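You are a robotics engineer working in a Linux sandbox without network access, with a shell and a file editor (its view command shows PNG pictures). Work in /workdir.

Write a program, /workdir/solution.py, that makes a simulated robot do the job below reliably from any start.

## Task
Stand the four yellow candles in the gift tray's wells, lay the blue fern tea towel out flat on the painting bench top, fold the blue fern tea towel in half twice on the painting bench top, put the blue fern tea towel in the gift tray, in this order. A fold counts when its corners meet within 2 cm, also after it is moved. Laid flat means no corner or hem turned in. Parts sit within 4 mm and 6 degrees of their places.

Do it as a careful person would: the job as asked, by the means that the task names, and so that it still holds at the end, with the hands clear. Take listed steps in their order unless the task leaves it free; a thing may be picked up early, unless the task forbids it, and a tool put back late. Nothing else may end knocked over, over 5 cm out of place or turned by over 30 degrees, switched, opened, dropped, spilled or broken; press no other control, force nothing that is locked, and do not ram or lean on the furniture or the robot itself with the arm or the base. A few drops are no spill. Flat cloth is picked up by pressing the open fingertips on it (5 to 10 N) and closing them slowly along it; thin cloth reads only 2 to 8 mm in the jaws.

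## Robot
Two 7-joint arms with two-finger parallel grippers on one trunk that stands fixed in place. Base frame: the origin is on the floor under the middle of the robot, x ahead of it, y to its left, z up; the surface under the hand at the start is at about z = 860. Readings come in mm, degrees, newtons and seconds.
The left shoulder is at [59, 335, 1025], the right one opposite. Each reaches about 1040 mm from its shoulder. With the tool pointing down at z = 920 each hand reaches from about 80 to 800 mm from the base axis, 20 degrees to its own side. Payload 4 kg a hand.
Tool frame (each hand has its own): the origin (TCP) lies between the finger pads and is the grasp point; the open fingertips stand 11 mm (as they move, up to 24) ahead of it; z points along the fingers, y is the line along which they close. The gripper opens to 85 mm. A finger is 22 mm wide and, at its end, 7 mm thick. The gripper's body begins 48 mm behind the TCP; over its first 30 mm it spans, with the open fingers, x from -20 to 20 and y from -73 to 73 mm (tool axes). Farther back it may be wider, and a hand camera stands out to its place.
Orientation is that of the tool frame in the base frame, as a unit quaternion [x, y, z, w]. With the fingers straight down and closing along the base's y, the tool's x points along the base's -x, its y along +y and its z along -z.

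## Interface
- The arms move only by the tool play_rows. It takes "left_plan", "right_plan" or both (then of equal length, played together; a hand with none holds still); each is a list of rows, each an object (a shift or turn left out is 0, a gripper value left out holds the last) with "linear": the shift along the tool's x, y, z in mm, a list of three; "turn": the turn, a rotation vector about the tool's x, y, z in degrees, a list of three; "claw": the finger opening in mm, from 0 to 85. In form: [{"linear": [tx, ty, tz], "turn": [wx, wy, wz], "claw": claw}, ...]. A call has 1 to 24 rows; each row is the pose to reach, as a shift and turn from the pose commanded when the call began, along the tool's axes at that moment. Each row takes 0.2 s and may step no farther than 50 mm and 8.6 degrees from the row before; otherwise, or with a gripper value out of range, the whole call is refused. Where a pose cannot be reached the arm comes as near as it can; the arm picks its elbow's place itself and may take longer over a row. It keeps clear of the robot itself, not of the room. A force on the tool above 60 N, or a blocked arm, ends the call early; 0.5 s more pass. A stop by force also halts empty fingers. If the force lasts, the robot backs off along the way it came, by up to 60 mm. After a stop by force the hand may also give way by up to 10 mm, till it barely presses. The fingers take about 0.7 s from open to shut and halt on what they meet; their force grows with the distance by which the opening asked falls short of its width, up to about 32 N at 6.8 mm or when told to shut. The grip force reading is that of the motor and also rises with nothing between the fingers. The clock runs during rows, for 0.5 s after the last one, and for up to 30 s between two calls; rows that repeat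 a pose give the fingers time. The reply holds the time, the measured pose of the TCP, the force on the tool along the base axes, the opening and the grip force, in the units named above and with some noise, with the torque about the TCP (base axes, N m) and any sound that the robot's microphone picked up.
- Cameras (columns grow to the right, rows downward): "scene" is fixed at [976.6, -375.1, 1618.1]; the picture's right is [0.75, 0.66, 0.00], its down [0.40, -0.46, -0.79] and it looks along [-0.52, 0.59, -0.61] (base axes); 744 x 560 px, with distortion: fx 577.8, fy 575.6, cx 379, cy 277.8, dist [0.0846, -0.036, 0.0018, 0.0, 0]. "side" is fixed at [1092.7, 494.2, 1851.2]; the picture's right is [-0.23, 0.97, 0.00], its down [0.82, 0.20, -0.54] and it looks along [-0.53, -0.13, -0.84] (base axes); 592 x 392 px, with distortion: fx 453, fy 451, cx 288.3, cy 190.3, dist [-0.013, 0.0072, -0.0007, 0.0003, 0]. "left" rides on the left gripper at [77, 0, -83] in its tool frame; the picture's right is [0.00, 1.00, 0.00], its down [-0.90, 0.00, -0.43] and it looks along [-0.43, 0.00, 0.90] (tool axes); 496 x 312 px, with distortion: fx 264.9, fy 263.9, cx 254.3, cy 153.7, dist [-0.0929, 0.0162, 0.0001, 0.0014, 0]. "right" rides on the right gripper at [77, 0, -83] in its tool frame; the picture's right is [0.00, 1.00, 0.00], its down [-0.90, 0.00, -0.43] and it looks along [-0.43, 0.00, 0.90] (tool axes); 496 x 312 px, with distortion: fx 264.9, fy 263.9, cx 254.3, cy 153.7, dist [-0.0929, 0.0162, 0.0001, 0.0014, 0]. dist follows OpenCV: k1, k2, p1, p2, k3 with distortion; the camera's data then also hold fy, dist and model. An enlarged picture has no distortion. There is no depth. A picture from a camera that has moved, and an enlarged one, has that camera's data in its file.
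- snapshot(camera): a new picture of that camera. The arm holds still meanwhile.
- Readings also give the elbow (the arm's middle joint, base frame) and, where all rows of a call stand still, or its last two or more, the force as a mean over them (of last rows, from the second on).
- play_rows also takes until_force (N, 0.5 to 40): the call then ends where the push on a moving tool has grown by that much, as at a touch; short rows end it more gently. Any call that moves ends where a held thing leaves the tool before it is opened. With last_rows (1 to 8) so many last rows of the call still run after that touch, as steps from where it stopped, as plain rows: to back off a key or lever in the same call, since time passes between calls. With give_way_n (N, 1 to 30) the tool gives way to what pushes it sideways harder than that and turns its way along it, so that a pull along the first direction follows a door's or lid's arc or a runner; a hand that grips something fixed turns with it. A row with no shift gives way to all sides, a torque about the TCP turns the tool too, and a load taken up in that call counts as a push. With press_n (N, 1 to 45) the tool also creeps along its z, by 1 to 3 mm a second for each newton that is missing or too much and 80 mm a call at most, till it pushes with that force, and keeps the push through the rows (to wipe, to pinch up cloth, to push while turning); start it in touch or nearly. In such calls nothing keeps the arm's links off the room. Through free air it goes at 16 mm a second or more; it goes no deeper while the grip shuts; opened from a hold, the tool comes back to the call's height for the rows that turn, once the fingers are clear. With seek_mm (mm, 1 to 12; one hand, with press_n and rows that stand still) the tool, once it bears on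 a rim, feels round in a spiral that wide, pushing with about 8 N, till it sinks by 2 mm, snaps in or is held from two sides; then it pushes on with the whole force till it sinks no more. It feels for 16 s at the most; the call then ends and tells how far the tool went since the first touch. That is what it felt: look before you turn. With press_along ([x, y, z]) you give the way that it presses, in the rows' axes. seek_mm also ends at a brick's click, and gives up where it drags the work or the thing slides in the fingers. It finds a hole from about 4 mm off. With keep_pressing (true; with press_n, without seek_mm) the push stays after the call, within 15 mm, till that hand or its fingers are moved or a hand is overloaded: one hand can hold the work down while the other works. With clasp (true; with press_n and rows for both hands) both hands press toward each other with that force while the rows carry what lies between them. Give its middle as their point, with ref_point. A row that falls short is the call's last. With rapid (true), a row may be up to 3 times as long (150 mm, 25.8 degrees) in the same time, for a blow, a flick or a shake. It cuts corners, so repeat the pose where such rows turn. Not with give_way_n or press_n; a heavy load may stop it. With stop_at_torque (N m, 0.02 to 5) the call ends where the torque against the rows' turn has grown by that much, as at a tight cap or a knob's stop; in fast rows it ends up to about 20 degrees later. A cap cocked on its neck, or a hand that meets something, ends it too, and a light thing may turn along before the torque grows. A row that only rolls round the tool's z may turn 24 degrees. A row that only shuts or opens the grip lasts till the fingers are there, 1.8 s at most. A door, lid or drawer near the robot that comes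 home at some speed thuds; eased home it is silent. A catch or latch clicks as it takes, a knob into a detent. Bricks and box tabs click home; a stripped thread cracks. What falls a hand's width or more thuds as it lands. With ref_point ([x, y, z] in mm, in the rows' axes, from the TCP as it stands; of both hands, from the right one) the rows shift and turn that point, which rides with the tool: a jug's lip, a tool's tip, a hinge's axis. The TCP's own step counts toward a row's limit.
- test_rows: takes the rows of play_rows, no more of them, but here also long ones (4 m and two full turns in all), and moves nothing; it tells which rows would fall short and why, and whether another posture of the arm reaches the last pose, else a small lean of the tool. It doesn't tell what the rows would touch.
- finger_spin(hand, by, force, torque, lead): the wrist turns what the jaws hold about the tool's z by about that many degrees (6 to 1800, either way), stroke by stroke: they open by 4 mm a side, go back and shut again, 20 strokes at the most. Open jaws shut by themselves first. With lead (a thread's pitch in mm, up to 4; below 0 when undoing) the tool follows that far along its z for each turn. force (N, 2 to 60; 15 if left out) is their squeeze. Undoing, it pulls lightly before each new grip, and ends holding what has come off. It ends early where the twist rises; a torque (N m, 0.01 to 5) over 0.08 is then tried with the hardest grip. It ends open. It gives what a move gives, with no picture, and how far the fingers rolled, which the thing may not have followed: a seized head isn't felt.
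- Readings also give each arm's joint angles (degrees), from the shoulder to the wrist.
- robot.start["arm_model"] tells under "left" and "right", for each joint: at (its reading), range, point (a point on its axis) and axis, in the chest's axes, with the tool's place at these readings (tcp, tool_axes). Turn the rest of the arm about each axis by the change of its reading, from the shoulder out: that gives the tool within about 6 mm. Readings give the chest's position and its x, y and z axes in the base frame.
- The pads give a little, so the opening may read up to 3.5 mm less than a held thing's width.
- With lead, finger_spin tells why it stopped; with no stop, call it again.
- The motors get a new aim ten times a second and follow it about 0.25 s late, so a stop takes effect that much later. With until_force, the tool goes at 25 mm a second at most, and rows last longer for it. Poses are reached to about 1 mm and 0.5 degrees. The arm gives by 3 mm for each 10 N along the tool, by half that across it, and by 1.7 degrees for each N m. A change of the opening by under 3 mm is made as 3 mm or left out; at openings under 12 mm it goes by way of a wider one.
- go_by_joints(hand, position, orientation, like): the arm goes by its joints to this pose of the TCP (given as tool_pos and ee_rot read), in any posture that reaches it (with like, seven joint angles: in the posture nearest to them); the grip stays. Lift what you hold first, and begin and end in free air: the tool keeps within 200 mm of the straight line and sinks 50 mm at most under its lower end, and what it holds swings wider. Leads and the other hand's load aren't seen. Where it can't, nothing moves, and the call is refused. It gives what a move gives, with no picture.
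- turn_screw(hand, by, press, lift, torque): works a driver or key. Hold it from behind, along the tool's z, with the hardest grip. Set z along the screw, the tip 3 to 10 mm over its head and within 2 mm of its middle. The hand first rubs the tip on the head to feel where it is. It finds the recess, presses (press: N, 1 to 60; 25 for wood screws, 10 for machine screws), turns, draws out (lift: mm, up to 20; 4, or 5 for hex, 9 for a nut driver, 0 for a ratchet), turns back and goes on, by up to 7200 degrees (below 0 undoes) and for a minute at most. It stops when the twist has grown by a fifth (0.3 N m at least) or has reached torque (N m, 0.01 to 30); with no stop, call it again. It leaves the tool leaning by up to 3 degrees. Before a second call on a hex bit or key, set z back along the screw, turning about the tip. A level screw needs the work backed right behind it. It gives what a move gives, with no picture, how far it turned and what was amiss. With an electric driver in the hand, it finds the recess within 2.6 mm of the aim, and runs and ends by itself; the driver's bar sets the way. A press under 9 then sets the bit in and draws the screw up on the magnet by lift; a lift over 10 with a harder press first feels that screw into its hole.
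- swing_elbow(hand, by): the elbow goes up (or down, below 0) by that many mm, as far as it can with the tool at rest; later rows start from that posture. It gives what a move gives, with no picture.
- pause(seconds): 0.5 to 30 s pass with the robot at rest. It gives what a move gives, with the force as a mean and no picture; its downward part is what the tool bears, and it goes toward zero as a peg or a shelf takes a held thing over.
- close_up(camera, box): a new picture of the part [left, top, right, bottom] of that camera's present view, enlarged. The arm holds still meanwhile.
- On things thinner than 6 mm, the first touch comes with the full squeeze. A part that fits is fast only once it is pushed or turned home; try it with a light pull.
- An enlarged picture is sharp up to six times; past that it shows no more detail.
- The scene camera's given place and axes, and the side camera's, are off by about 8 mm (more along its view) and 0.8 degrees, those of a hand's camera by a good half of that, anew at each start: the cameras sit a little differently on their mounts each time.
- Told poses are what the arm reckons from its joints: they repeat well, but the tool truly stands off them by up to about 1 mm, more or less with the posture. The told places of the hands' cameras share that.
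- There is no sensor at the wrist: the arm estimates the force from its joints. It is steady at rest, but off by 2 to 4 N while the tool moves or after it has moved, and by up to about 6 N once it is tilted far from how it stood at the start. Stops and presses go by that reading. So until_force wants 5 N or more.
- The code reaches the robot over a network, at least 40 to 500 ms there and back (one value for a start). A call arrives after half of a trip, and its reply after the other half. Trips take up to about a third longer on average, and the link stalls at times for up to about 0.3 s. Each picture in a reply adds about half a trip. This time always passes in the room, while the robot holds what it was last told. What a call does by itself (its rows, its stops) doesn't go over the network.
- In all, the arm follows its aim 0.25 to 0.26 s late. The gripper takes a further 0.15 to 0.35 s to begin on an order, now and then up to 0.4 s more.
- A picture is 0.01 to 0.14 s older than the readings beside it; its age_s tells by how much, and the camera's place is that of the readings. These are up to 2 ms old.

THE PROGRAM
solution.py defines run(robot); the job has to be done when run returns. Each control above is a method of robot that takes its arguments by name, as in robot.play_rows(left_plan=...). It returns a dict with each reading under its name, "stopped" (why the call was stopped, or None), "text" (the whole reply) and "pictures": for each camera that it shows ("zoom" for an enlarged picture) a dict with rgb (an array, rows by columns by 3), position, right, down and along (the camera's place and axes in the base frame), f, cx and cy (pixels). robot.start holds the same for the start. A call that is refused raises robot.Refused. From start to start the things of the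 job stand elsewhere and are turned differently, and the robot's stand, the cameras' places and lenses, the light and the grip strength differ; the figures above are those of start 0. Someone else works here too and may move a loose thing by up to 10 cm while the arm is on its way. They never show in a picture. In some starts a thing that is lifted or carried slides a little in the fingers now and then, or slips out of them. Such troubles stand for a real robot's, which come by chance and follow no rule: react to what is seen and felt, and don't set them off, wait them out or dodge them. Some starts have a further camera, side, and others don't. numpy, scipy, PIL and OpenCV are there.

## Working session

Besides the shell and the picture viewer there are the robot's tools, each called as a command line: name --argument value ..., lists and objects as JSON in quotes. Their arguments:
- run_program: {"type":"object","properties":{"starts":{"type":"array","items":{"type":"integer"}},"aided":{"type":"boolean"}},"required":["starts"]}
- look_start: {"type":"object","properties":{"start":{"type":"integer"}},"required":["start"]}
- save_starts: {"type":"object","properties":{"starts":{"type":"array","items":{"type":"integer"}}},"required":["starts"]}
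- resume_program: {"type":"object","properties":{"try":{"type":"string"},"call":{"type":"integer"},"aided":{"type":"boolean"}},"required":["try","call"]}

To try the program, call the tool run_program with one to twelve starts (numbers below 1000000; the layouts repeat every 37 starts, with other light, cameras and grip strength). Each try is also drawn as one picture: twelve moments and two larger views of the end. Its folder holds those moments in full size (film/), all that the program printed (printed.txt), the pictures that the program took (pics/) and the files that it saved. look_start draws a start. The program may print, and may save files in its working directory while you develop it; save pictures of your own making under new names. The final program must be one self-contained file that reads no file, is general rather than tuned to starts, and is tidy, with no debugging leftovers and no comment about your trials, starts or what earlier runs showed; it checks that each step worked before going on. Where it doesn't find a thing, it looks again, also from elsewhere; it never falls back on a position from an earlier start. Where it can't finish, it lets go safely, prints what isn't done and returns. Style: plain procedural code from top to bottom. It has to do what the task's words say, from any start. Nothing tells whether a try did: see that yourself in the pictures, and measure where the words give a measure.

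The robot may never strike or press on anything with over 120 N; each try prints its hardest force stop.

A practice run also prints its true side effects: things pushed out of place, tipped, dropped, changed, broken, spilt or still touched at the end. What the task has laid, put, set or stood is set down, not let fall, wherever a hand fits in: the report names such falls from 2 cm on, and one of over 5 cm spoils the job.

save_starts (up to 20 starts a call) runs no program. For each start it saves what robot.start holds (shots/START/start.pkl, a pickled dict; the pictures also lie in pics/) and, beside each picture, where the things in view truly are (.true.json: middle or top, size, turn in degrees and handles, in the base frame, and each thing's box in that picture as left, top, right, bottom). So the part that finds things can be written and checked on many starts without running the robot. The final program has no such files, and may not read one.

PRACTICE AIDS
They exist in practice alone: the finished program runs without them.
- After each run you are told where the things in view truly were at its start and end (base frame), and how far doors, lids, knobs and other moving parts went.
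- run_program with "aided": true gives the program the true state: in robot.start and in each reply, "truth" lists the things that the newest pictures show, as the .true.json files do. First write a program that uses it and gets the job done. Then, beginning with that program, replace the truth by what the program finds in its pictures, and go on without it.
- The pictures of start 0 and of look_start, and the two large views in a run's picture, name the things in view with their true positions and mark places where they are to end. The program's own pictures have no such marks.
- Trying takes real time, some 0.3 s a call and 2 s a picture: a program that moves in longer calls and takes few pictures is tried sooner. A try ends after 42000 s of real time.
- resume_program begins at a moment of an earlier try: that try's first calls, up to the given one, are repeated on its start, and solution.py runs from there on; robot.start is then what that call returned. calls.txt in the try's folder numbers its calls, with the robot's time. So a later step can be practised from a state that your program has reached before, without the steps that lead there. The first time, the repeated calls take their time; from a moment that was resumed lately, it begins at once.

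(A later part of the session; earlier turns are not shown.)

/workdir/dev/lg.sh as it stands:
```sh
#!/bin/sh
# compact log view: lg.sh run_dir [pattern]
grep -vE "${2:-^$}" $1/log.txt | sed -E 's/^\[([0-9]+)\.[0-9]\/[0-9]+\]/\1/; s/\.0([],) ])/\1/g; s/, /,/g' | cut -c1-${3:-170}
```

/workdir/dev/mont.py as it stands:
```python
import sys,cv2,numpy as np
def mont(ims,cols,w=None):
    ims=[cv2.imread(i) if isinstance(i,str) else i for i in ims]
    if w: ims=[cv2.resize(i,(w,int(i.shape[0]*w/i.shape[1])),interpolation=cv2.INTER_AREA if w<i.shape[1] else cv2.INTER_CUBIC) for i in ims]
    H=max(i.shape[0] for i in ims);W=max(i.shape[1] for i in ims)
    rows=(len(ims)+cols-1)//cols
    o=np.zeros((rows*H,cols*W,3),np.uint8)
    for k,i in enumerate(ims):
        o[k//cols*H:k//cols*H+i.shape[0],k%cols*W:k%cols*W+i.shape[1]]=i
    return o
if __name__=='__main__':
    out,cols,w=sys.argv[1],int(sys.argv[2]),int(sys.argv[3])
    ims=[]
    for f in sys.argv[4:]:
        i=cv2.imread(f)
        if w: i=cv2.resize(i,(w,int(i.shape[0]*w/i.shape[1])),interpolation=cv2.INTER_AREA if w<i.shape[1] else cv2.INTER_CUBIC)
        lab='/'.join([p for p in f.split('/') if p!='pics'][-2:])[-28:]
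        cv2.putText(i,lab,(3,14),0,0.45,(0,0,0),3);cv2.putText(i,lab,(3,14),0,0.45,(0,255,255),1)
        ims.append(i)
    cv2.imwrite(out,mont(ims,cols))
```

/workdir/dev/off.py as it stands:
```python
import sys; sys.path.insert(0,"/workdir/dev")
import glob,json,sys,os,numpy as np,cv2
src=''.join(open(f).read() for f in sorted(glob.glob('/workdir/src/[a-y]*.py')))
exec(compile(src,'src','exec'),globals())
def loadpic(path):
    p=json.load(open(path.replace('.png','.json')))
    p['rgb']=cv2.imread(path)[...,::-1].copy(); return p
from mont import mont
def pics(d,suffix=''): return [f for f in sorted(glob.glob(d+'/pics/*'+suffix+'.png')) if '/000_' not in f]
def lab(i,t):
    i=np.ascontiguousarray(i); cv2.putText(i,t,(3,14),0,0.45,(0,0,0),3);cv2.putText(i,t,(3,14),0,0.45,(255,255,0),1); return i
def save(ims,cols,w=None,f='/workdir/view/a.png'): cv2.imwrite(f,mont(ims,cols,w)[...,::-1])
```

run_program --starts '[11,13,17,21,23,25,27,31]' --aided true

```text
start 11: the program ran to its end; ended at 52 s after 23 calls; force stops 0; side effects: none; picture: runs/014_start11/film.png
truly, at the start (base frame, mm): beeswax votive middle [372.0, 247.0, 898.0], turned -161.0 degrees; beeswax votive middle [471.0, 216.0, 898.0], turned 8.0 degrees; beeswax votive middle [527.0, 245.0, 898.0], turned -90.0 degrees; beeswax votive middle [604.0, 261.0, 898.0], turned -19.0 degrees; blue fern tea towel middle [477.0, -299.0, 876.0], its own corners [[419.0, -406.0, 866.0], [500.0, -359.0, 861.0], [611.0, -290.0, 881.0], [441.0, -179.0, 861.0]], 34% lying open; painting bench top top [790.0, 300.0, 860.0], turned -90.0 degrees; gift tray top [495.0, 447.0, 872.0], turned -90.0 degrees; gift tray middle [495.0, 420.0, 881.0], turned -90.0 degrees
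truly, at the end (base frame, mm): beeswax votive middle [372.0, 247.0, 898.0], turned -161.0 degrees; beeswax votive middle [471.0, 216.0, 898.0], turned 8.0 degrees; beeswax votive middle [527.0, 245.0, 898.0], turned -90.0 degrees; beeswax votive middle [604.0, 261.0, 898.0], turned -19.0 degrees; blue fern tea towel middle [517.0, -35.0, 864.0], its own corners [[322.0, -113.0, 862.0], [446.0, -223.0, 861.0], [731.0, 19.0, 861.0], [544.0, 148.0, 861.0]], 82% lying open; painting bench top top [790.0, 300.0, 860.0], turned -90.0 degrees; gift tray top [495.0, 447.0, 872.0], turned -90.0 degrees; gift tray middle [495.0, 420.0, 881.0], turned -90.0 degrees; gift parts board middle [495.0, 380.0, 864.0], turned -90.0 degrees
truly, parts that move: painting bench top far right drawer slides from 0 (shut) to 601 (open) mm: 0 at the start, 0 to 0 on the way, 0 at the end; painting bench top right drawer slides from 0 (shut) to 601 (open) mm: 0 at the start, 0 to 0 on the way, 0 at the end; painting bench bottom far right drawer slides from 0 (shut) to 601 (open) mm: 0 at the start, 0 to 0 on the way, 0 at the end; painting bench bottom right drawer slides from 0 (shut) to 601 (open) mm: 0 at the start, 0 to 0 on the way, 0 at the end

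start 13: the program ran to its end; ended at 127 s after 68 calls; force stops 0; side effects: none; picture: runs/014_start13/film.png
truly, at the start (base frame, mm): beeswax votive middle [439.0, 132.0, 898.0], turned -32.0 degrees; beeswax votive middle [512.0, 145.0, 898.0], turned -90.0 degrees; beeswax votive middle [577.0, 145.0, 898.0], turned -90.0 degrees; beeswax votive middle [655.0, 118.0, 898.0], turned 36.0 degrees; blue fern tea towel middle [542.0, -433.0, 876.0], its own corners [[451.0, -536.0, 861.0], [580.0, -509.0, 861.0], [700.0, -405.0, 873.0], [531.0, -373.0, 862.0]], 34% lying open; painting bench top top [840.0, 200.0, 860.0], turned -90.0 degrees; gift tray top [545.0, 347.0, 872.0], turned -90.0 degrees; gift parts board middle [545.0, 280.0, 864.0], turned -90.0 degrees; gift tray middle [545.0, 320.0, 881.0], turned -90.0 degrees
truly, at the end (base frame, mm): beeswax votive middle [439.0, 132.0, 898.0], turned -32.0 degrees; beeswax votive middle [512.0, 145.0, 898.0], turned -90.0 degrees; beeswax votive middle [577.0, 145.0, 898.0], turned -90.0 degrees; beeswax votive middle [655.0, 118.0, 898.0], turned 36.0 degrees; blue fern tea towel middle [563.0, -83.0, 863.0], its own corners [[690.0, -250.0, 863.0], [441.0, -236.0, 879.0], [430.0, -12.0, 861.0], [605.0, 63.0, 865.0]], 77% lying open; painting bench top top [840.0, 200.0, 860.0], turned -90.0 degrees; gift tray top [545.0, 347.0, 872.0], turned -90.0 degrees; gift tray middle [545.0, 320.0, 881.0], turned -90.0 degrees; gift parts board middle [545.0, 280.0, 864.0], turned -90.0 degrees

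start 17: the program ran to its end; ended at 205 s after 89 calls; force stops 0; side effects: gt candle2 is still touched; picture: runs/014_start17/film.png
truly, at the start (base frame, mm): beeswax votive middle [397.0, 245.0, 898.0], turned -90.0 degrees; beeswax votive middle [462.0, 245.0, 898.0], turned -90.0 degrees; beeswax votive middle [527.0, 245.0, 898.0], turned -90.0 degrees; beeswax votive middle [619.0, 235.0, 898.0], turned -69.0 degrees; blue fern tea towel middle [480.0, -288.0, 878.0], its own corners [[382.0, -388.0, 863.0], [506.0, -340.0, 861.0], [607.0, -287.0, 866.0], [476.0, -215.0, 861.0]], 28% lying open; painting bench top top [790.0, 300.0, 860.0], turned -90.0 degrees; gift tray top [495.0, 447.0, 872.0], turned -90.0 degrees; gift parts board middle [495.0, 380.0, 864.0], turned -90.0 degrees; gift tray middle [495.0, 420.0, 881.0], turned -90.0 degrees
truly, at the end (base frame, mm): beeswax votive middle [397.0, 245.0, 898.0], turned -90.0 degrees; beeswax votive middle [462.0, 245.0, 898.0], turned -90.0 degrees; beeswax votive middle [529.0, 232.0, 902.0], turned -96.0 degrees; beeswax votive middle [619.0, 235.0, 898.0], turned -69.0 degrees; blue fern tea towel middle [553.0, 81.0, 866.0], its own corners [[594.0, 194.0, 869.0], [616.0, 29.0, 869.0], [601.0, 181.0, 861.0], [608.0, 184.0, 863.0]], 28% lying open; painting bench top top [790.0, 300.0, 860.0], turned -90.0 degrees; gift tray top [495.0, 447.0, 872.0], turned -90.0 degrees; gift parts board middle [495.0, 380.0, 864.0], turned -90.0 degrees; gift tray middle [495.0, 420.0, 881.0], turned -90.0 degrees; wide priming brush middle [761.0, 500.0, 866.0], turned -92.0 degrees; rinsing jar middle [940.0, 80.0, 910.0], turned 90.0 degrees; blue handled flat brush middle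 [761.0, 571.0, 866.0], turned -87.0 degrees; open wax polish tin middle [990.0, 210.0, 871.0], turned 90.0 degrees; glass muller middle [780.0, -200.0, 910.0], turned 90.0 degrees

start 21: the program ran to its end; ended at 182 s after 82 calls; force stops 0; side effects: none; picture: runs/014_start21/film.png
truly, at the start (base frame, mm): beeswax votive middle [379.0, 348.0, 898.0], turned -177.0 degrees; beeswax votive middle [463.0, 345.0, 898.0], turned -90.0 degrees; beeswax votive middle [527.0, 345.0, 898.0], turned -90.0 degrees; beeswax votive middle [603.0, 342.0, 898.0], turned -123.0 degrees; blue fern tea towel middle [482.0, -242.0, 879.0], its own corners [[366.0, -335.0, 863.0], [508.0, -308.0, 861.0], [597.0, -256.0, 861.0], [414.0, -185.0, 861.0]], 30% lying open; painting bench top top [790.0, 400.0, 860.0], turned -90.0 degrees; gift tray top [495.0, 547.0, 872.0], turned -90.0 degrees; gift parts board middle [495.0, 480.0, 864.0], turned -90.0 degrees; gift tray middle [495.0, 520.0, 881.0], turned -90.0 degrees; glass muller middle [780.0, -100.0, 910.0], turned 90.0 degrees
truly, at the end (base frame, mm): beeswax votive middle [379.0, 348.0, 898.0], turned -177.0 degrees; beeswax votive middle [463.0, 345.0, 898.0], turned -90.0 degrees; beeswax votive middle [527.0, 345.0, 898.0], turned -90.0 degrees; beeswax votive middle [603.0, 342.0, 898.0], turned -123.0 degrees; blue fern tea towel middle [519.0, -53.0, 864.0], its own corners [[632.0, 127.0, 868.0], [384.0, 109.0, 861.0], [409.0, -174.0, 867.0], [619.0, -193.0, 861.0]], 76% lying open; painting bench top top [790.0, 400.0, 860.0], turned -90.0 degrees; gift tray top [495.0, 547.0, 872.0], turned -90.0 degrees; gift tray middle [495.0, 520.0, 881.0], turned -90.0 degrees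; gift parts board middle [495.0, 480.0, 864.0], turned -90.0 degrees

start 23: the program ran to its end; ended at 157 s after 82 calls; force stops 0; side effects: none; picture: runs/014_start23/film.png
truly, at the start (base frame, mm): beeswax votive middle [431.0, 180.0, 898.0], turned -2.0 degrees; beeswax votive middle [512.0, 195.0, 898.0], turned -90.0 degrees; beeswax votive middle [577.0, 195.0, 898.0], turned -90.0 degrees; beeswax votive middle [717.0, 168.0, 877.0], turned -89.0 degrees; blue fern tea towel middle [536.0, -360.0, 882.0], its own corners [[464.0, -458.0, 865.0], [575.0, -418.0, 861.0], [636.0, -387.0, 861.0], [492.0, -296.0, 862.0]], 24% lying open; painting bench top top [840.0, 250.0, 860.0], turned -90.0 degrees; gift tray top [545.0, 397.0, 872.0], turned -90.0 degrees; gift tray middle [545.0, 370.0, 881.0], turned -90.0 degrees; gift parts board middle [545.0, 330.0, 864.0], turned -90.0 degrees
truly, at the end (base frame, mm): beeswax votive middle [431.0, 180.0, 898.0], turned -2.0 degrees; beeswax votive middle [512.0, 195.0, 898.0], turned -90.0 degrees; beeswax votive middle [577.0, 195.0, 898.0], turned -90.0 degrees; beeswax votive middle [717.0, 168.0, 877.0], turned -89.0 degrees; blue fern tea towel middle [624.0, 12.0, 867.0], its own corners [[549.0, -78.0, 863.0], [760.0, -107.0, 861.0], [443.0, 37.0, 861.0], [617.0, 159.0, 861.0]], 51% lying open; painting bench top top [840.0, 250.0, 860.0], turned -90.0 degrees; gift tray top [545.0, 397.0, 872.0], turned -90.0 degrees; gift tray middle [545.0, 370.0, 881.0], turned -90.0 degrees; gift parts board middle [545.0, 330.0, 864.0], turned -90.0 degrees

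start 25: the program ran to its end; ended at 96 s after 54 calls; force stops 0; side effects: fern towel is still touched; picture: runs/014_start25/film.png
truly, at the start (base frame, mm): beeswax votive middle [450.0, 81.0, 898.0], turned -102.0 degrees; beeswax votive middle [512.0, 95.0, 898.0], turned -90.0 degrees; beeswax votive middle [577.0, 95.0, 898.0], turned -90.0 degrees; beeswax votive middle [631.0, 66.0, 898.0], turned 94.0 degrees; blue fern tea towel middle [535.0, -472.0, 878.0], its own corners [[451.0, -566.0, 861.0], [570.0, -540.0, 861.0], [621.0, -490.0, 896.0], [523.0, -390.0, 861.0]], 28% lying open; painting bench top top [840.0, 150.0, 860.0], turned -90.0 degrees; gift tray top [545.0, 297.0, 872.0], turned -90.0 degrees; gift parts board middle [545.0, 230.0, 864.0], turned -90.0 degrees; gift tray middle [545.0, 270.0, 881.0], turned -90.0 degrees
truly, at the end (base frame, mm): beeswax votive middle [450.0, 81.0, 898.0], turned -102.0 degrees; beeswax votive middle [512.0, 95.0, 898.0], turned -90.0 degrees; beeswax votive middle [577.0, 95.0, 898.0], turned -90.0 degrees; beeswax votive middle [631.0, 66.0, 898.0], turned 94.0 degrees; blue fern tea towel middle [540.0, -139.0, 862.0], its own corners [[675.0, -320.0, 864.0], [449.0, -327.0, 861.0], [427.0, 38.0, 861.0], [651.0, 54.0, 863.0]], 94% lying open; painting bench top top [840.0, 150.0, 860.0], turned -90.0 degrees; gift tray top [545.0, 297.0, 872.0], turned -90.0 degrees; gift parts board middle [545.0, 230.0, 864.0], turned -90.0 degrees; gift tray middle [545.0, 270.0, 881.0], turned -90.0 degrees; glass muller middle [830.0, -350.0, 910.0], turned 90.0 degrees; wooden palette middle [780.0, -530.0, 862.0], turned -86.0 degrees

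start 27: the program ran to its end; ended at 135 s after 73 calls; force stops 0; side effects: none; picture: runs/014_start27/film.png
truly, at the start (base frame, mm): beeswax votive middle [490.0, 69.0, 898.0], turned -142.0 degrees; beeswax votive middle [553.0, 73.0, 898.0], turned -45.0 degrees; beeswax votive middle [622.0, 75.0, 898.0], turned 96.0 degrees; beeswax votive middle [692.0, 95.0, 898.0], turned -90.0 degrees; blue fern tea towel middle [593.0, -397.0, 879.0], its own corners [[509.0, -492.0, 880.0], [625.0, -468.0, 861.0], [745.0, -396.0, 861.0], [578.0, -311.0, 871.0]], 27% lying open; painting bench top top [890.0, 150.0, 860.0], turned -90.0 degrees; gift tray top [595.0, 297.0, 872.0], turned -90.0 degrees
truly, at the end (base frame, mm): beeswax votive middle [490.0, 69.0, 898.0], turned -142.0 degrees; beeswax votive middle [553.0, 73.0, 898.0], turned -45.0 degrees; beeswax votive middle [622.0, 75.0, 898.0], turned 96.0 degrees; beeswax votive middle [692.0, 95.0, 898.0], turned -90.0 degrees; blue fern tea towel middle [590.0, -172.0, 862.0], its own corners [[732.0, -340.0, 861.0], [484.0, -366.0, 863.0], [449.0, 1.0, 861.0], [698.0, -4.0, 861.0]], 97% lying open; painting bench top top [890.0, 150.0, 860.0], turned -90.0 degrees; gift tray top [595.0, 297.0, 872.0], turned -90.0 degrees; gift tray middle [595.0, 270.0, 881.0], turned -90.0 degrees; gift parts board middle [595.0, 230.0, 864.0], turned -90.0 degrees

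start 31: the program ran to its end; ended at 60 s after 28 calls; force stops 0; side effects: none; picture: runs/014_start31/film.png
truly, at the start (base frame, mm): beeswax votive middle [347.0, 595.0, 898.0], turned -90.0 degrees; beeswax votive middle [419.0, 561.0, 898.0], turned -78.0 degrees; beeswax votive middle [477.0, 595.0, 898.0], turned -90.0 degrees; beeswax votive middle [620.0, 603.0, 877.0], turned -89.0 degrees; blue fern tea towel middle [435.0, 48.0, 881.0], its own corners [[327.0, -41.0, 861.0], [464.0, 10.0, 861.0], [540.0, 64.0, 934.0], [337.0, 95.0, 861.0]], 27% lying open; painting bench top top [740.0, 650.0, 860.0], turned -90.0 degrees; gift tray top [445.0, 797.0, 872.0], turned -90.0 degrees; gift parts board middle [445.0, 730.0, 864.0], turned -90.0 degrees; gift tray middle [445.0, 770.0, 881.0], turned -90.0 degrees; wooden palette middle [680.0, -30.0, 862.0], turned -86.0 degrees; glass muller middle [730.0, 150.0, 910.0], turned 90.0 degrees
truly, at the end (base frame, mm): beeswax votive middle [347.0, 595.0, 898.0], turned -90.0 degrees; beeswax votive middle [419.0, 561.0, 898.0], turned -78.0 degrees; beeswax votive middle [477.0, 595.0, 898.0], turned -90.0 degrees; beeswax votive middle [620.0, 603.0, 877.0], turned -89.0 degrees; blue fern tea towel middle [467.0, 191.0, 870.0], its own corners [[302.0, 93.0, 862.0], [436.0, 23.0, 861.0], [636.0, 207.0, 872.0], [501.0, 401.0, 861.0]], 62% lying open; painting bench top top [740.0, 650.0, 860.0], turned -90.0 degrees; gift tray top [445.0, 797.0, 872.0], turned -90.0 degrees; gift parts board middle [445.0, 730.0, 864.0], turned -90.0 degrees; gift tray middle [445.0, 770.0, 881.0], turned -90.0 degrees; wide priming brush middle [711.0, 850.0, 866.0], turned -92.0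 degrees
truly, parts that move: painting bench top far right drawer slides from 0 (shut) to 601 (open) mm: 0 at the start, 0 to 0 on the way, 0 at the end; painting bench bottom far right drawer slides from 0 (shut) to 601 (open) mm: 0 at the start, 0 to 0 on the way, 0 at the end; painting bench top right drawer slides from 0 (shut) to 601 (open) mm: 0 at the start, 0 to 0 on the way, 0 at the end; painting bench bottom right drawer slides from 0 (shut) to 601 (open) mm: 0 at the start, 0 to 0 on the way, 0 at the end
```

```bash
cd /workdir; for s in 11 13 17 25 31; do echo "== $s"; dev/lg.sh runs/014_start$s "^$" 190; done
```

```text
== 11
20 mounting_error -> [3.5,3.8,-8.3,-0.6,-0.2,0.1]
22 find_edge -> 348.08
22 room [498.1,-17.9]
27 SEE area 0.339
27 corners [[419,-406,866],[500,-359,861],[611,-290,881],[441,-179,861]] open 0.34 top 907.0
27   seen [([439,-180],1)]
27 flat_corners -> None
27 long_hem -> None
27 pinch {left:([444.3,-195.3],77.55)}
37   shut l z2 F8 gap 2.4 gf 40
51 SHORT {right:([400.8,-80.8,1344.7],0.00,[24.5,4.9],85.00),left:((368.08,521.82,1140.00),50.00,0.00,85.00)}
51    | l [368.1,521.2,1139.9] F[-0.1,-1.4,1.3] gap 84.7 gf 0.1 | r [422.3,-80.5,1311.6] F[0.3,-1.1,-0.4] gap 85.2 gf 0.1
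51 PRINT the right hand fell short
== 13
16 mounting_error -> [-1.9,2.7,-3.4,-0.2,0.2,0.1]
18 find_edge -> 399.59
18 room [549.6,-128.2]
22 SEE area 0.340
22 corners [[451,-536,861],[580,-509,861],[700,-405,873],[531,-373,862]] open 0.34 top 909.0
22   seen [([578,-508],0.61)]
22 flat_corners -> None
22 long_hem -> None
22 pinch {right:([562.4,-512.9],-12.25)}
30   shut r z1 F7 gap 1.5 gf 37
40 SEE area 0.260
40 corners [[536,-97,861],[602,1,864],[681,-163,861],[572,-50,861]] open 0.27 top 927.0
40   seen [([680,-163],1),([536,-97],0.56),([665,-13],0.54)]
40 flat_corners -> None
40 long_hem -> None
40 pinch {right:([666.7,-154.8],-1.93)}
47   shut r z1 F6 gap 2.1 gf 38
55 SEE area 0.312
55 corners [[503,-233,861],[630,-232,866],[593,-405,861],[575,-231,861]] open 0.32 top 927.0
55   seen [([607,-409],0.65),([668,-295],0.53)]
55 flat_corners -> None
55 long_hem -> None
55 pinch {right:([651.5,-294.7],-30.15)}
66   shut r z2 F7 gap 2.7 gf 8
67   again r z2 F7 gap 2.7 gf 8
69   lifted r z3 F1 gap 2.4 gf 8
79 SEE area 0.385
79 corners [[611,-187,861],[550,-65,876],[724,-2,866],[573,-80,861]] open 0.4 top 928.0
79   seen [([610,-186],1),([724,-2],1),([605,39],0.64)]
79 flat_corners -> None
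79 long_hem -> None
79 pinch {right:([597,-176.2],-9.55)}
85   shut r z1 F7 gap 2.1 gf 38
93 SEE area 0.626
93 corners [[614,-394,874],[665,-186,861],[678,1,863],[567,-141,862]] open 0.64 top 902.0
93   seen [([677,-1],0.98),([612,-399],0.98),([531,-50],0.45)]
93 flat_corners -> None
93 long_hem -> {left:([489,-178.5],-64.81,-25.19),right:([606.2,-384],-38.84,-51.16)}
93 pinch {left:([489,-178.5],-64.81),right:([606.2,-384],-38.84)}
103   shut l z2 F8 gap 1.5 gf 38 r z1 F6 gap 2.1 gf 37
108   taut True W 239 l z265 F1 gap 1.5 gf 38 r z267 F-0 gap 2.1 gf 38
115   tips {left:[651.2,-9.5],right:[650.7,-247.4]}
115 corners [[663,-252,889],[439,-235,879],[428,-13,861],[608,63,862]] open 0.71 top 889.0
121   ironed l z3 F7 gap 0 gf 31 r z1 F8 gap 0 gf 30
126 SEE area 0.776
126 corners [[690,-250,863],[441,-236,879],[430,-12,861],[605,63,865]] open 0.77 top 880.0
126   seen [([606,62],1),([685,-252],0.97),([437,-241],0.93)]
126 flat_corners -> None
126 PRINT enough
== 17
21 mounting_error -> [-2.8,-0.5,1.3,0.9,0.1,0.2]
23 find_edge -> 349.34
23 room [499.3,-27.1]
28 SEE area 0.278
28 corners [[382,-388,863],[506,-340,861],[607,-287,866],[476,-215,861]] open 0.28 top 919.0
28   seen [([621,-254],0.92),([460,-191],0.9),([491,-403],0.49)]
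28 flat_corners -> None
28 long_hem -> None
28 pinch {left:([453.1,-205.8],33.38)}
39   shut l z4 F9 gap 3.2 gf 30
52 SEE area 0.685
52 corners [[358,-168,863],[523,-228,865],[717,36,861],[577,101,861]] open 0.69 top 903.0
52   seen [([362,-168],1),([718,39],1)]
52 flat_corners -> None
52 long_hem -> {left:([550.6,110],-74.84,29.84),right:([375.5,-159.9],-118.79,28.79)}
52 pinch {left:([550.6,110],-74.84),right:([375.5,-159.9],-118.79)}
65   shut l z4 F9 gap 6.7 gf 27 r z2 F7 gap 2.4 gf 30
71   taut True W 328 l z266 F-0 gap 3.2 gf 29 r z266 F-1 gap 2.4 gf 30
79   tips {left:[599.7,137],right:[597.6,-188.6]}
79 corners [[583,-202,875],[409,-171,869],[459,74,861],[574,129,865]] open 0.66 top 891.0
86   ironed l z3 F7 gap 0 gf 24 r z2 F7 gap 0 gf 23
91 SEE area 0.678
91 corners [[582,-202,875],[409,-171,869],[463,76,861],[576,128,872]] open 0.67 top 883.0
91   seen [([410,-174],1),([617,-199],0.81)]
91 flat_corners -> None
91 long_hem -> {left:([456.5,117.2],78.58,11.42),right:([419.4,-161.2],-96.94,6.94)}
91 pinch {left:([456.5,117.2],78.58),right:([419.4,-161.2],-96.94)}
102   shut l z2 F7 gap 1.9 gf 30 r z2 F9 gap 2.4 gf 30
107   taut True W 292 l z267 F-0 gap 1.9 gf 30 r z266 F-1 gap 2.4 gf 30
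114   tips {left:[600.2,119.6],right:[598.9,-171.2]}
114 corners [[380,-202,861],[623,-181,876],[608,181,862],[375,155,883]] open 0.98 top 883.0
121   ironed l z-0 F7 gap 0 gf 22 r z2 F7 gap 0 gf 22
126 SEE area 0.996
126 corners [[380,-202,861],[630,-181,869],[606,183,862],[375,155,883]] open 0.99 top 883.0
126   seen [([385,-203],1),([608,185],1),([635,-184],1),([371,165],0.73)]
126 flat_corners -> {left:[[371.4,164.8],[607.9,184.8]],right:[[385.3,-203.2],[635.3,-184.2]]}
126 FOLD1
126 pinch {left:([379.9,151.1],92.17),right:([392.8,-188.9],-87.83)}
141   shut l z1 F6 gap 2.9 gf 14 r z2 F7 gap 2.4 gf 30
142   again l z1 F6 gap 2.9 gf 14 r z2 F7 gap 2.4 gf 30
144   lifted l z5 F-2 gap 2.9 gf 13 r z3 F-1 gap 2.4 gf 30
152   tips {left:[580.2,168.4],right:[604.9,-171.6]}
152 corners [[633,-178,878],[616,-184,861],[602,184,861],[605,179,861]] open 0.52 top 879.0
158   ironed l z2 F8 gap 0 gf 24 r z2 F7 gap 0 gf 21
164 SEE area 0.520
164 corners [[640,-179,869],[616,-184,861],[603,185,861],[610,188,862]] open 0.52 top 877.0
164 outline_box -> ([560.2,0.9],[[-0.08,1],[1,0.08]],[388,136])
164 FOLD2
164 pinch {right:([574.8,-184.5],4.51)}
172   shut r z5 F11 gap 1.9 gf 30
185   tips {right:[546.9,163.4]}
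185 corners [[591,193,862],[616,29,869],[601,181,861],[608,185,863]] open 0.28 top 888.0
191   ironed r z4 F7 gap 0 gf 23
195 SEE area 0.281
195 corners [[594,194,869],[616,29,869],[601,181,861],[608,184,863]] open 0.28 top 888.0
195 outline_box -> ([551.5,80.5],[[-0.04,1],[1,0.04]],[226.9,139])
195 TRAY
195 pinch {left:([547.5,183.9],2.20)}
204   shut l z17 F7 gap 0 gf 18
204 PRINT the cloth is not in the fingers
== 25
16 mounting_error -> [-3.3,-1.4,-7.4,-0.5,0.7,0.2]
17 find_edge -> 400.06
17 room [550.1,-167.9]
22 SEE area 0.285
22 corners [[451,-566,861],[570,-540,861],[621,-490,896],[523,-390,861]] open 0.28 top 909.0
22   seen [([500,-362],0.69),([609,-404],0.54)]
22 flat_corners -> None
22 long_hem -> None
22 pinch {right:([505.4,-377.7],78.24)}
31   shut r z2 F6 gap 3.1 gf 24
41 SEE area 0.760
41 corners [[419,-317,862],[556,-411,862],[769,-116,861],[607,-50,861]] open 0.76 top 897.0
41   seen [([556,-410],1),([768,-116],1),([605,-10],0.95),([419,-313],0.49)]
41 flat_corners -> None
41 long_hem -> {left:([751.8,-114.6],-35.42,35.42),right:([556.6,-393.7],-122.28,32.28)}
41 pinch {left:([751.8,-114.6],-35.42),right:([556.6,-393.7],-122.28)}
50   shut l z5 F7 gap 2.1 gf 24 r z1 F7 gap 0 gf 18
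50 PRINT Spreading the towel again: the cloth is not in the fingers
58 SEE area 0.801
58 corners [[419,-316,862],[577,-412,863],[779,-121,861],[609,-49,861]] open 0.81 top 900.0
58   seen [([420,-316],1),([577,-412],1),([780,-123],0.99),([611,-10],0.84)]
58 flat_corners -> None
58 long_hem -> {left:([547.6,-61.1],66.95,23.05),right:([431.9,-304.9],-108.67,18.67)}
58 pinch {left:([547.6,-61.1],66.95),right:([431.9,-304.9],-108.67)}
66   shut l z1 F7 gap 10.9 gf 24 r z2 F9 gap 2.3 gf 24
71   taut True W 284 l z266 F-0 gap 10.4 gf 24 r z266 F1 gap 2.3 gf 24
77   tips {left:[650.1,-27.1],right:[651.8,-309.4]}
77 corners [[688,-314,867],[439,-331,861],[418,40,864],[607,16,876]] open 0.97 top 879.0
82   ironed l z1 F8 gap 0 gf 19 r z1 F7 gap 0 gf 18
87 SEE area 0.994
87 corners [[691,-315,862],[439,-331,861],[418,40,864],[668,54,863]] open 0.99 top 871.0
87   seen [([418,41],1),([439,-329],1),([671,53],1),([691,-314],0.98)]
87 flat_corners -> {left:[[417.9,40.8],[670.5,52.9]],right:[[438.7,-329.4],[690.6,-314.4]]}
87 FOLD1
87 pinch {left:([426.6,27.3],93.22),right:([445.9,-314.9],-86.78)}
96   shut l z2 F7 gap 2.3 gf 24 r z1 F6 gap 0 gf 18
96 PRINT the cloth is not in the fingers
== 31
30 mounting_error -> [5.4,-6.6,-5.3,-0.9,-0.1,-0.2]
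33 find_edge -> 299.87
33 room [449.9,55.2]
36 SEE area 0.279
36 corners [[327,-41,861],[464,10,861],[540,64,934],[337,95,861]] open 0.27 top 934.0
36   seen [([335,93],0.98),([326,-42],0.94)]
36 flat_corners -> None
36 long_hem -> None
36 pinch {left:([349.3,85.8],-57.62)}
46   shut l z2 F8 gap 2.5 gf 21
59 SHORT {right:([404.1,159.5,1202.5],0.00,[20.7,4.7],85.00),left:((319.87,748.34,1140.00),50.00,0.00,85.00)}
59    | l [394.6,601.8,1064.7] F[-1.3,0.1,0.2] gap 85.1 gf 0 | r [373.4,-69,1179.3] F[-0.7,-2.8,1.6] gap 85.1 gf 0.1
59 PRINT the right hand fell short
```

```bash
cd /workdir; for s in 21 23 27; do echo "== $s"; dev/lg.sh runs/014_start$s "flat_corners -> None|long_hem|mounting|room" 150; done; N=6 STEPMM=2.0 python3 dev/seq.py runs/014_start13 runs/014_start17 runs/014_start21 runs/014_start23 runs/014_start25 runs/014_start27
```

```text
== 21
23 find_edge -> 351.73
27 SEE area 0.295
27 corners [[366,-335,863],[508,-308,861],[597,-256,861],[414,-185,861]] open 0.3 top 917.0
27   seen [([597,-255],1),([368,-336],0.98),([612,-217],0.61)]
27 pinch {right:([381,-326.6],63.57)}
36   shut r z2 F6 gap 2.3 gf 40
50 SEE area 0.578
50 corners [[481,255,872],[366,171,861],[452,-106,862],[575,61,861]] open 0.58 top 896.0
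50   seen [([366,168],0.97),([454,-106],0.95),([476,260],0.92),([436,209],0.59)]
50 pinch {left:([379.9,159.8],119.87),right:([458,-63],-61.72)}
62   shut l z2 F7 gap 1.7 gf 41 r z2 F8 gap 2 gf 41
67   taut True W 244 l z267 F0 gap 1.7 gf 41 r z266 F0 gap 2 gf 41
75   tips {left:[600.9,120.5],right:[600,-122.5]}
75 corners [[368,120,861],[617,136,871],[605,-226,861],[352,-185,861]] open 0.89 top 878.0
82   ironed l z1 F6 gap 0 gf 33 r z2 F7 gap 0 gf 33
89 SEE area 0.909
89 corners [[368,120,861],[619,136,865],[604,-226,861],[352,-185,861]] open 0.91 top 878.0
89   seen [([354,-183],1),([370,121],1),([604,-225],1),([621,136],1)]
89 pinch {left:([613.5,121.7],92.54),right:([598.6,-209.6],-98.76)}
99   shut l z2 F8 gap 1.7 gf 40 r z2 F8 gap 0.7 gf 38
105   taut True W 363 l z267 F1 gap 1.7 gf 40 r z268 F-1 gap 0 gf 35
105 PRINT Spreading the towel again: the cloth is not in the fingers
117 SEE area 0.341
117 corners [[499,23,861],[614,11,886],[581,-60,883],[448,-180,861]] open 0.34 top 902.0
117   seen [([622,9],0.95),([498,22],0.93),([468,-223],0.89)]
117 pinch {left:([494.8,6.2],47.14)}
127   shut l z3 F9 gap 2 gf 41
143 SEE area 0.477
143 corners [[563,247,872],[691,61,883],[614,51,884],[379,-6,861]] open 0.48 top 897.0
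143   seen [([381,-5],1),([563,250],0.9),([698,58],0.75)]
143 pinch {left:([555,235.4],31.59),right:([386.4,84.8],43.20)}
153   shut l z2 F6 gap 2 gf 41 r z4 F8 gap 2.3 gf 40
159   taut True W 236 l z267 F1 gap 2 gf 41 r z266 F-1 gap 2 gf 41
168   tips {left:[601.4,117.9],right:[600.7,-116.2]}
168 corners [[628,126,873],[384,109,861],[407,-173,868],[617,-194,862]] open 0.75 top 889.0
175   ironed l z2 F7 gap 0 gf 33 r z3 F7 gap 0 gf 33
180 SEE area 0.749
180 corners [[632,127,868],[384,109,861],[409,-174,867],[619,-193,861]] open 0.76 top 890.0
180   seen [([386,108],1),([620,-191],1),([635,127],0.86)]
180 PRINT enough
== 23
17 find_edge -> 401.91
20 SEE area 0.241
20 corners [[464,-458,865],[575,-418,861],[636,-387,861],[492,-296,862]] open 0.24 top 929.0
20   seen [([635,-385],0.96)]
20 pinch {right:([632.9,-369.2],-113.73)}
28   shut r z3 F8 gap 1.9 gf 31
42 SEE area 0.526
42 corners [[532,-304,863],[672,-190,861],[626,67,864],[502,-79,861]] open 0.53 top 904.0
42   seen [([688,-234],1),([534,-304],0.97),([624,69],0.91),([494,-16],0.48)]
42 pinch {left:([614.8,21.2],117.12),right:([675.4,-223.3],-70.34)}
51   shut l z1 F8 gap 1.6 gf 31 r z3 F7 gap 3.2 gf 31
57   taut True W 326 l z268 F0 gap 1.6 gf 31 r z268 F1 gap 3.2 gf 31
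65   tips {left:[651.7,87],right:[650.3,-239.1]}
65 corners [[511,-268,863],[674,-182,861],[685,94,866],[523,51,878]] open 0.64 top 886.0
70   ironed l z1 F7 gap 0 gf 25 r z2 F6 gap 0 gf 26
74 SEE area 0.639
74 corners [[514,-269,863],[674,-182,861],[689,94,869],[526,54,877]] open 0.64 top 886.0
74   seen [([516,-269],1),([686,-233],0.97),([524,58],0.75)]
74 pinch {left:([483.5,7.8],94.71),right:([520.5,-253.9],-77.03)}
83   shut l z2 F8 gap 2.4 gf 30 r z2 F9 gap 1.6 gf 30
87   taut True W 265 l z266 F0 gap 2.4 gf 31 r z268 F1 gap 1.6 gf 30
94   tips {left:[652,56.5],right:[652.1,-208.1]}
94 corners [[679,-209,862],[431,-211,861],[423,46,861],[620,97,861]] open 0.81 top 873.0
99   ironed l z0 F8 gap 0 gf 24 r z1 F7 gap 0 gf 22
104 SEE area 0.818
104 corners [[680,-210,861],[431,-211,861],[423,46,861],[619,98,861]] open 0.81 top 872.0
104   seen [([432,-211],1),([681,-207],0.98)]
104 pinch {left:([431.2,32.1],90.06),right:([440.3,-197.3],-89.67)}
113   shut l z1 F8 gap 0 gf 25 r z2 F8 gap 2.4 gf 31
113 PRINT Spreading the towel again: the cloth is not in the fingers
120 SEE area 0.809
120 corners [[662,-219,861],[420,-206,862],[418,47,864],[613,95,861]] open 0.8 top 876.0
120   seen [([422,-208],1),([663,-217],0.97)]
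120 pinch {left:([650.8,67.4],27.36),right:([430.8,-194.5],-93.85)}
130   shut l z2 F7 gap 1.1 gf 30 r z2 F7 gap 2.4 gf 31
136   taut True W 395 l z268 F0 gap 1.1 gf 30 r z269 F2 gap 2.4 gf 30
144   tips {left:[652.4,119.8],right:[651.8,-271.6]}
144 corners [[549,-80,863],[760,-107,861],[441,28,861],[608,156,861]] open 0.5 top 897.0
150   ironed l z1 F6 gap 0 gf 24 r z-0 F6 gap 0 gf 25
156 SEE area 0.502
156 corners [[549,-78,863],[760,-107,861],[443,37,861],[617,159,861]] open 0.51 top 896.0
156   seen [([443,35],1),([550,-77],0.55),([615,160],0.5)]
156 PRINT enough
== 27
20 find_edge -> 450.14
23 SEE area 0.272
23 corners [[509,-492,880],[625,-468,861],[745,-396,861],[578,-311,871]] open 0.27 top 914.0
23   seen [([577,-311],0.74),([746,-396],0.7)]
23 pinch {right:([565.3,-321.7],12.21)}
30   shut r z4 F7 gap 2 gf 30
41 SEE area 0.919
41 corners [[420,-286,863],[590,-425,862],[833,-150,861],[636,6,875]] open 0.92 top 885.0
41   seen [([591,-427],1),([641,7],1),([833,-152],1),([420,-289],0.98)]
41 pinch {left:([639.5,-8.6],54.43),right:([486.4,-224.4],-127.04)}
51   shut l z1 F6 gap 11.2 gf 30 r z1 F8 gap 2.4 gf 30
55   taut True W 275 l z265 F1 gap 10.8 gf 30 r z267 F2 gap 2.4 gf 30
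62   tips {left:[700.6,-31.1],right:[702.4,-306.6]}
62 corners [[747,-381,865],[493,-395,861],[480,-30,861],[735,-31,871]] open 0.95 top 885.0
68   ironed l z2 F6 gap 0 gf 18 r z1 F7 gap 0 gf 24
73 SEE area 0.975
73 corners [[745,-388,861],[493,-395,861],[480,-29,861],[737,-31,867]] open 0.97 top 874.0
73   seen [([481,-32],1),([493,-397],1),([738,-31],1),([746,-391],1)]
73 pinch {left:([488.6,-46.3],89.23),right:([500.7,-382.5],-87.73)}
81   shut l z1 F9 gap 2 gf 30 r z1 F6 gap 0 gf 22
81 PRINT Spreading the towel again: the cloth is not in the fingers
88 SEE area 0.968
88 corners [[728,-390,861],[477,-390,861],[469,-27,861],[717,-22,867]] open 0.96 top 874.0
88   seen [([477,-392],1),([718,-22],1),([729,-392],1),([471,-29],0.97)]
88 pinch {left:([704.9,-31.3],5.13),right:([721.1,-378.3],-90.93)}
96   shut l z3 F6 gap 2 gf 30 r z1 F8 gap 0 gf 22
96 PRINT Spreading the towel again: the cloth is not in the fingers
103 SEE area 0.983
103 corners [[742,-379,861],[487,-393,861],[468,-29,861],[720,-19,861]] open 0.98 top 870.0
103   seen [([487,-394],1),([743,-380],1),([720,-20],0.94),([469,-31],0.92)]
103 pinch {left:([706.6,-29.1],3.57),right:([732.5,-368.1],-79.20)}
112   shut l z3 F6 gap 2 gf 30 r z2 F6 gap 2 gf 30
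116   taut True W 331 l z266 F1 gap 2 gf 30 r z267 F1 gap 2 gf 30
124   tips {left:[697.2,-3.3],right:[700.8,-334.6]}
124 corners [[728,-340,864],[484,-366,863],[449,1,861],[701,-1,861]] open 0.96 top 876.0
129   ironed l z1 F7 gap 0 gf 22 r z1 F7 gap 0 gf 25
134 SEE area 0.976
134 corners [[732,-340,861],[484,-366,863],[449,1,861],[698,-4,861]] open 0.97 top 875.0
134   seen [([483,-368],1),([732,-343],1),([448,0],0.95)]
134 PRINT enough
```

View /workdir/view/a.png

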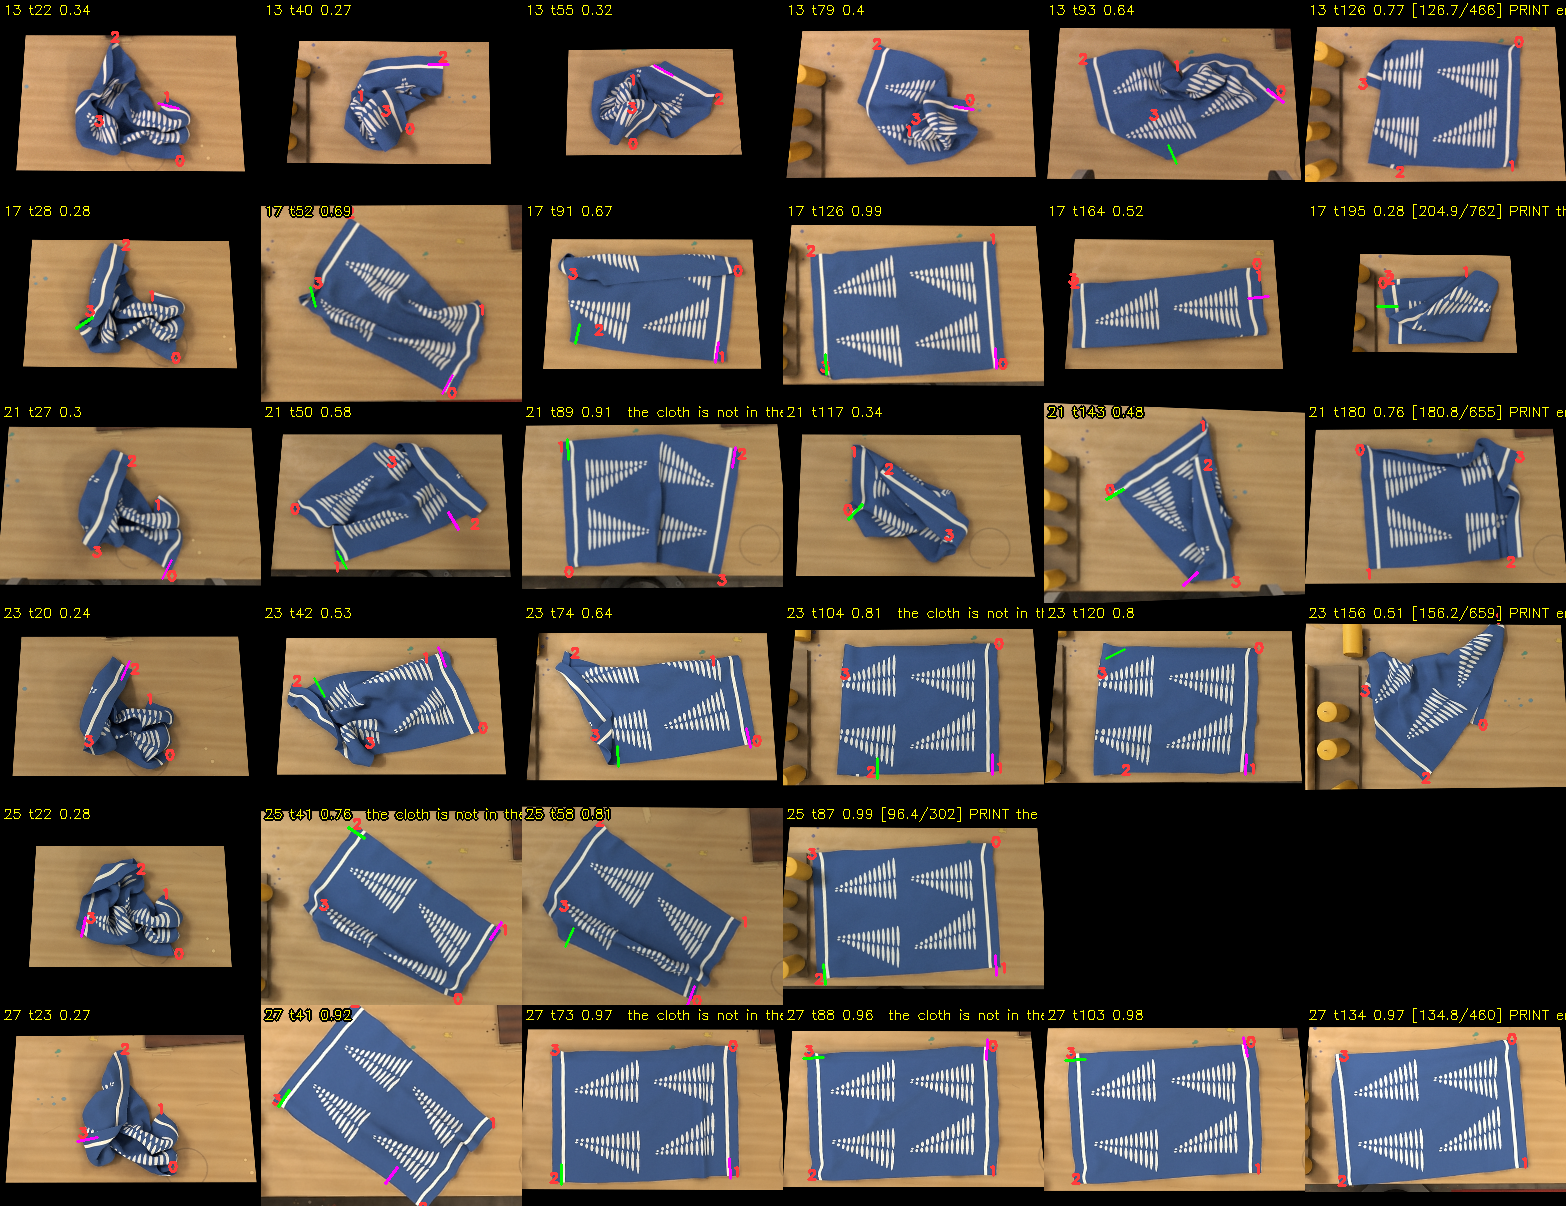

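```bash
cd /workdir; sed -n '48,75p' runs/014_start17/calls.txt | cut -c1-110; echo; sed -n '44,54p' runs/014_start25/calls.txt | cut -c1-110; echo; sed -n '33,50p' runs/014_start27/calls.txt | cut -c1-110; cat dev/off.py
```

```text
48 115.1 s snapshot
49 117.3 s play_rows
50 119.3 s play_rows
51 121.4 s play_rows
52 122.8 s play_rows
53 126.1 s play_rows
54 126.6 s snapshot
55 127.3 s close_up
56 132.5 s play_rows
57 135.0 s play_rows
58 141.6 s play_rows
59 142.7 s play_rows
60 144.5 s play_rows
61 148.2 s play_rows
62 150.2 s play_rows
63 152.1 s play_rows
64 152.5 s snapshot
65 154.7 s play_rows
66 156.7 s play_rows
67 158.8 s play_rows
68 160.2 s play_rows
69 164.3 s play_rows
70 164.7 s snapshot
71 165.4 s close_up
72 168.6 s play_rows
73 170.4 s play_rows
74 172.7 s play_rows
75 176.0 s play_rows

44 77.9 s snapshot
45 79.3 s play_rows
46 80.8 s play_rows
47 82.6 s play_rows
48 83.7 s play_rows
49 87.4 s play_rows
50 87.5 s snapshot
51 87.7 s close_up
52 92.4 s play_rows
53 94.5 s play_rows
54 96.4 s play_rows

33 62.8 s play_rows
34 63.0 s snapshot
35 64.8 s play_rows
36 66.6 s play_rows
37 68.5 s play_rows
38 69.8 s play_rows
39 73.1 s play_rows
40 73.3 s snapshot
41 73.6 s close_up
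42 77.6 s play_rows
43 79.2 s play_rows
44 81.5 s play_rows
45 84.0 s play_rows
46 85.1 s play_rows
47 88.1 s play_rows
48 88.3 s snapshot
49 88.6 s close_up
50 92.7 s play_rows
import sys; sys.path.insert(0,"/workdir/dev")
import glob,json,sys,os,numpy as np,cv2
src=''.join(open(f).read() for f in sorted(glob.glob('/workdir/src/[a-y]*.py')))
exec(compile(src,'src','exec'),globals())
def loadpic(path):
    p=json.load(open(path.replace('.png','.json')))
    p['rgb']=cv2.imread(path)[...,::-1].copy(); return p
from mont import mont
def pics(d,suffix=''): return [f for f in sorted(glob.glob(d+'/pics/*'+suffix+'.png')) if '/000_' not in f]
def lab(i,t):
    i=np.ascontiguousarray(i); cv2.putText(i,t,(3,14),0,0.45,(0,0,0),3);cv2.putText(i,t,(3,14),0,0.45,(255,255,0),1); return i
def save(ims,cols,w=None,f='/workdir/view/a.png'): cv2.imwrite(f,mont(ims,cols,w)[...,::-1])
```

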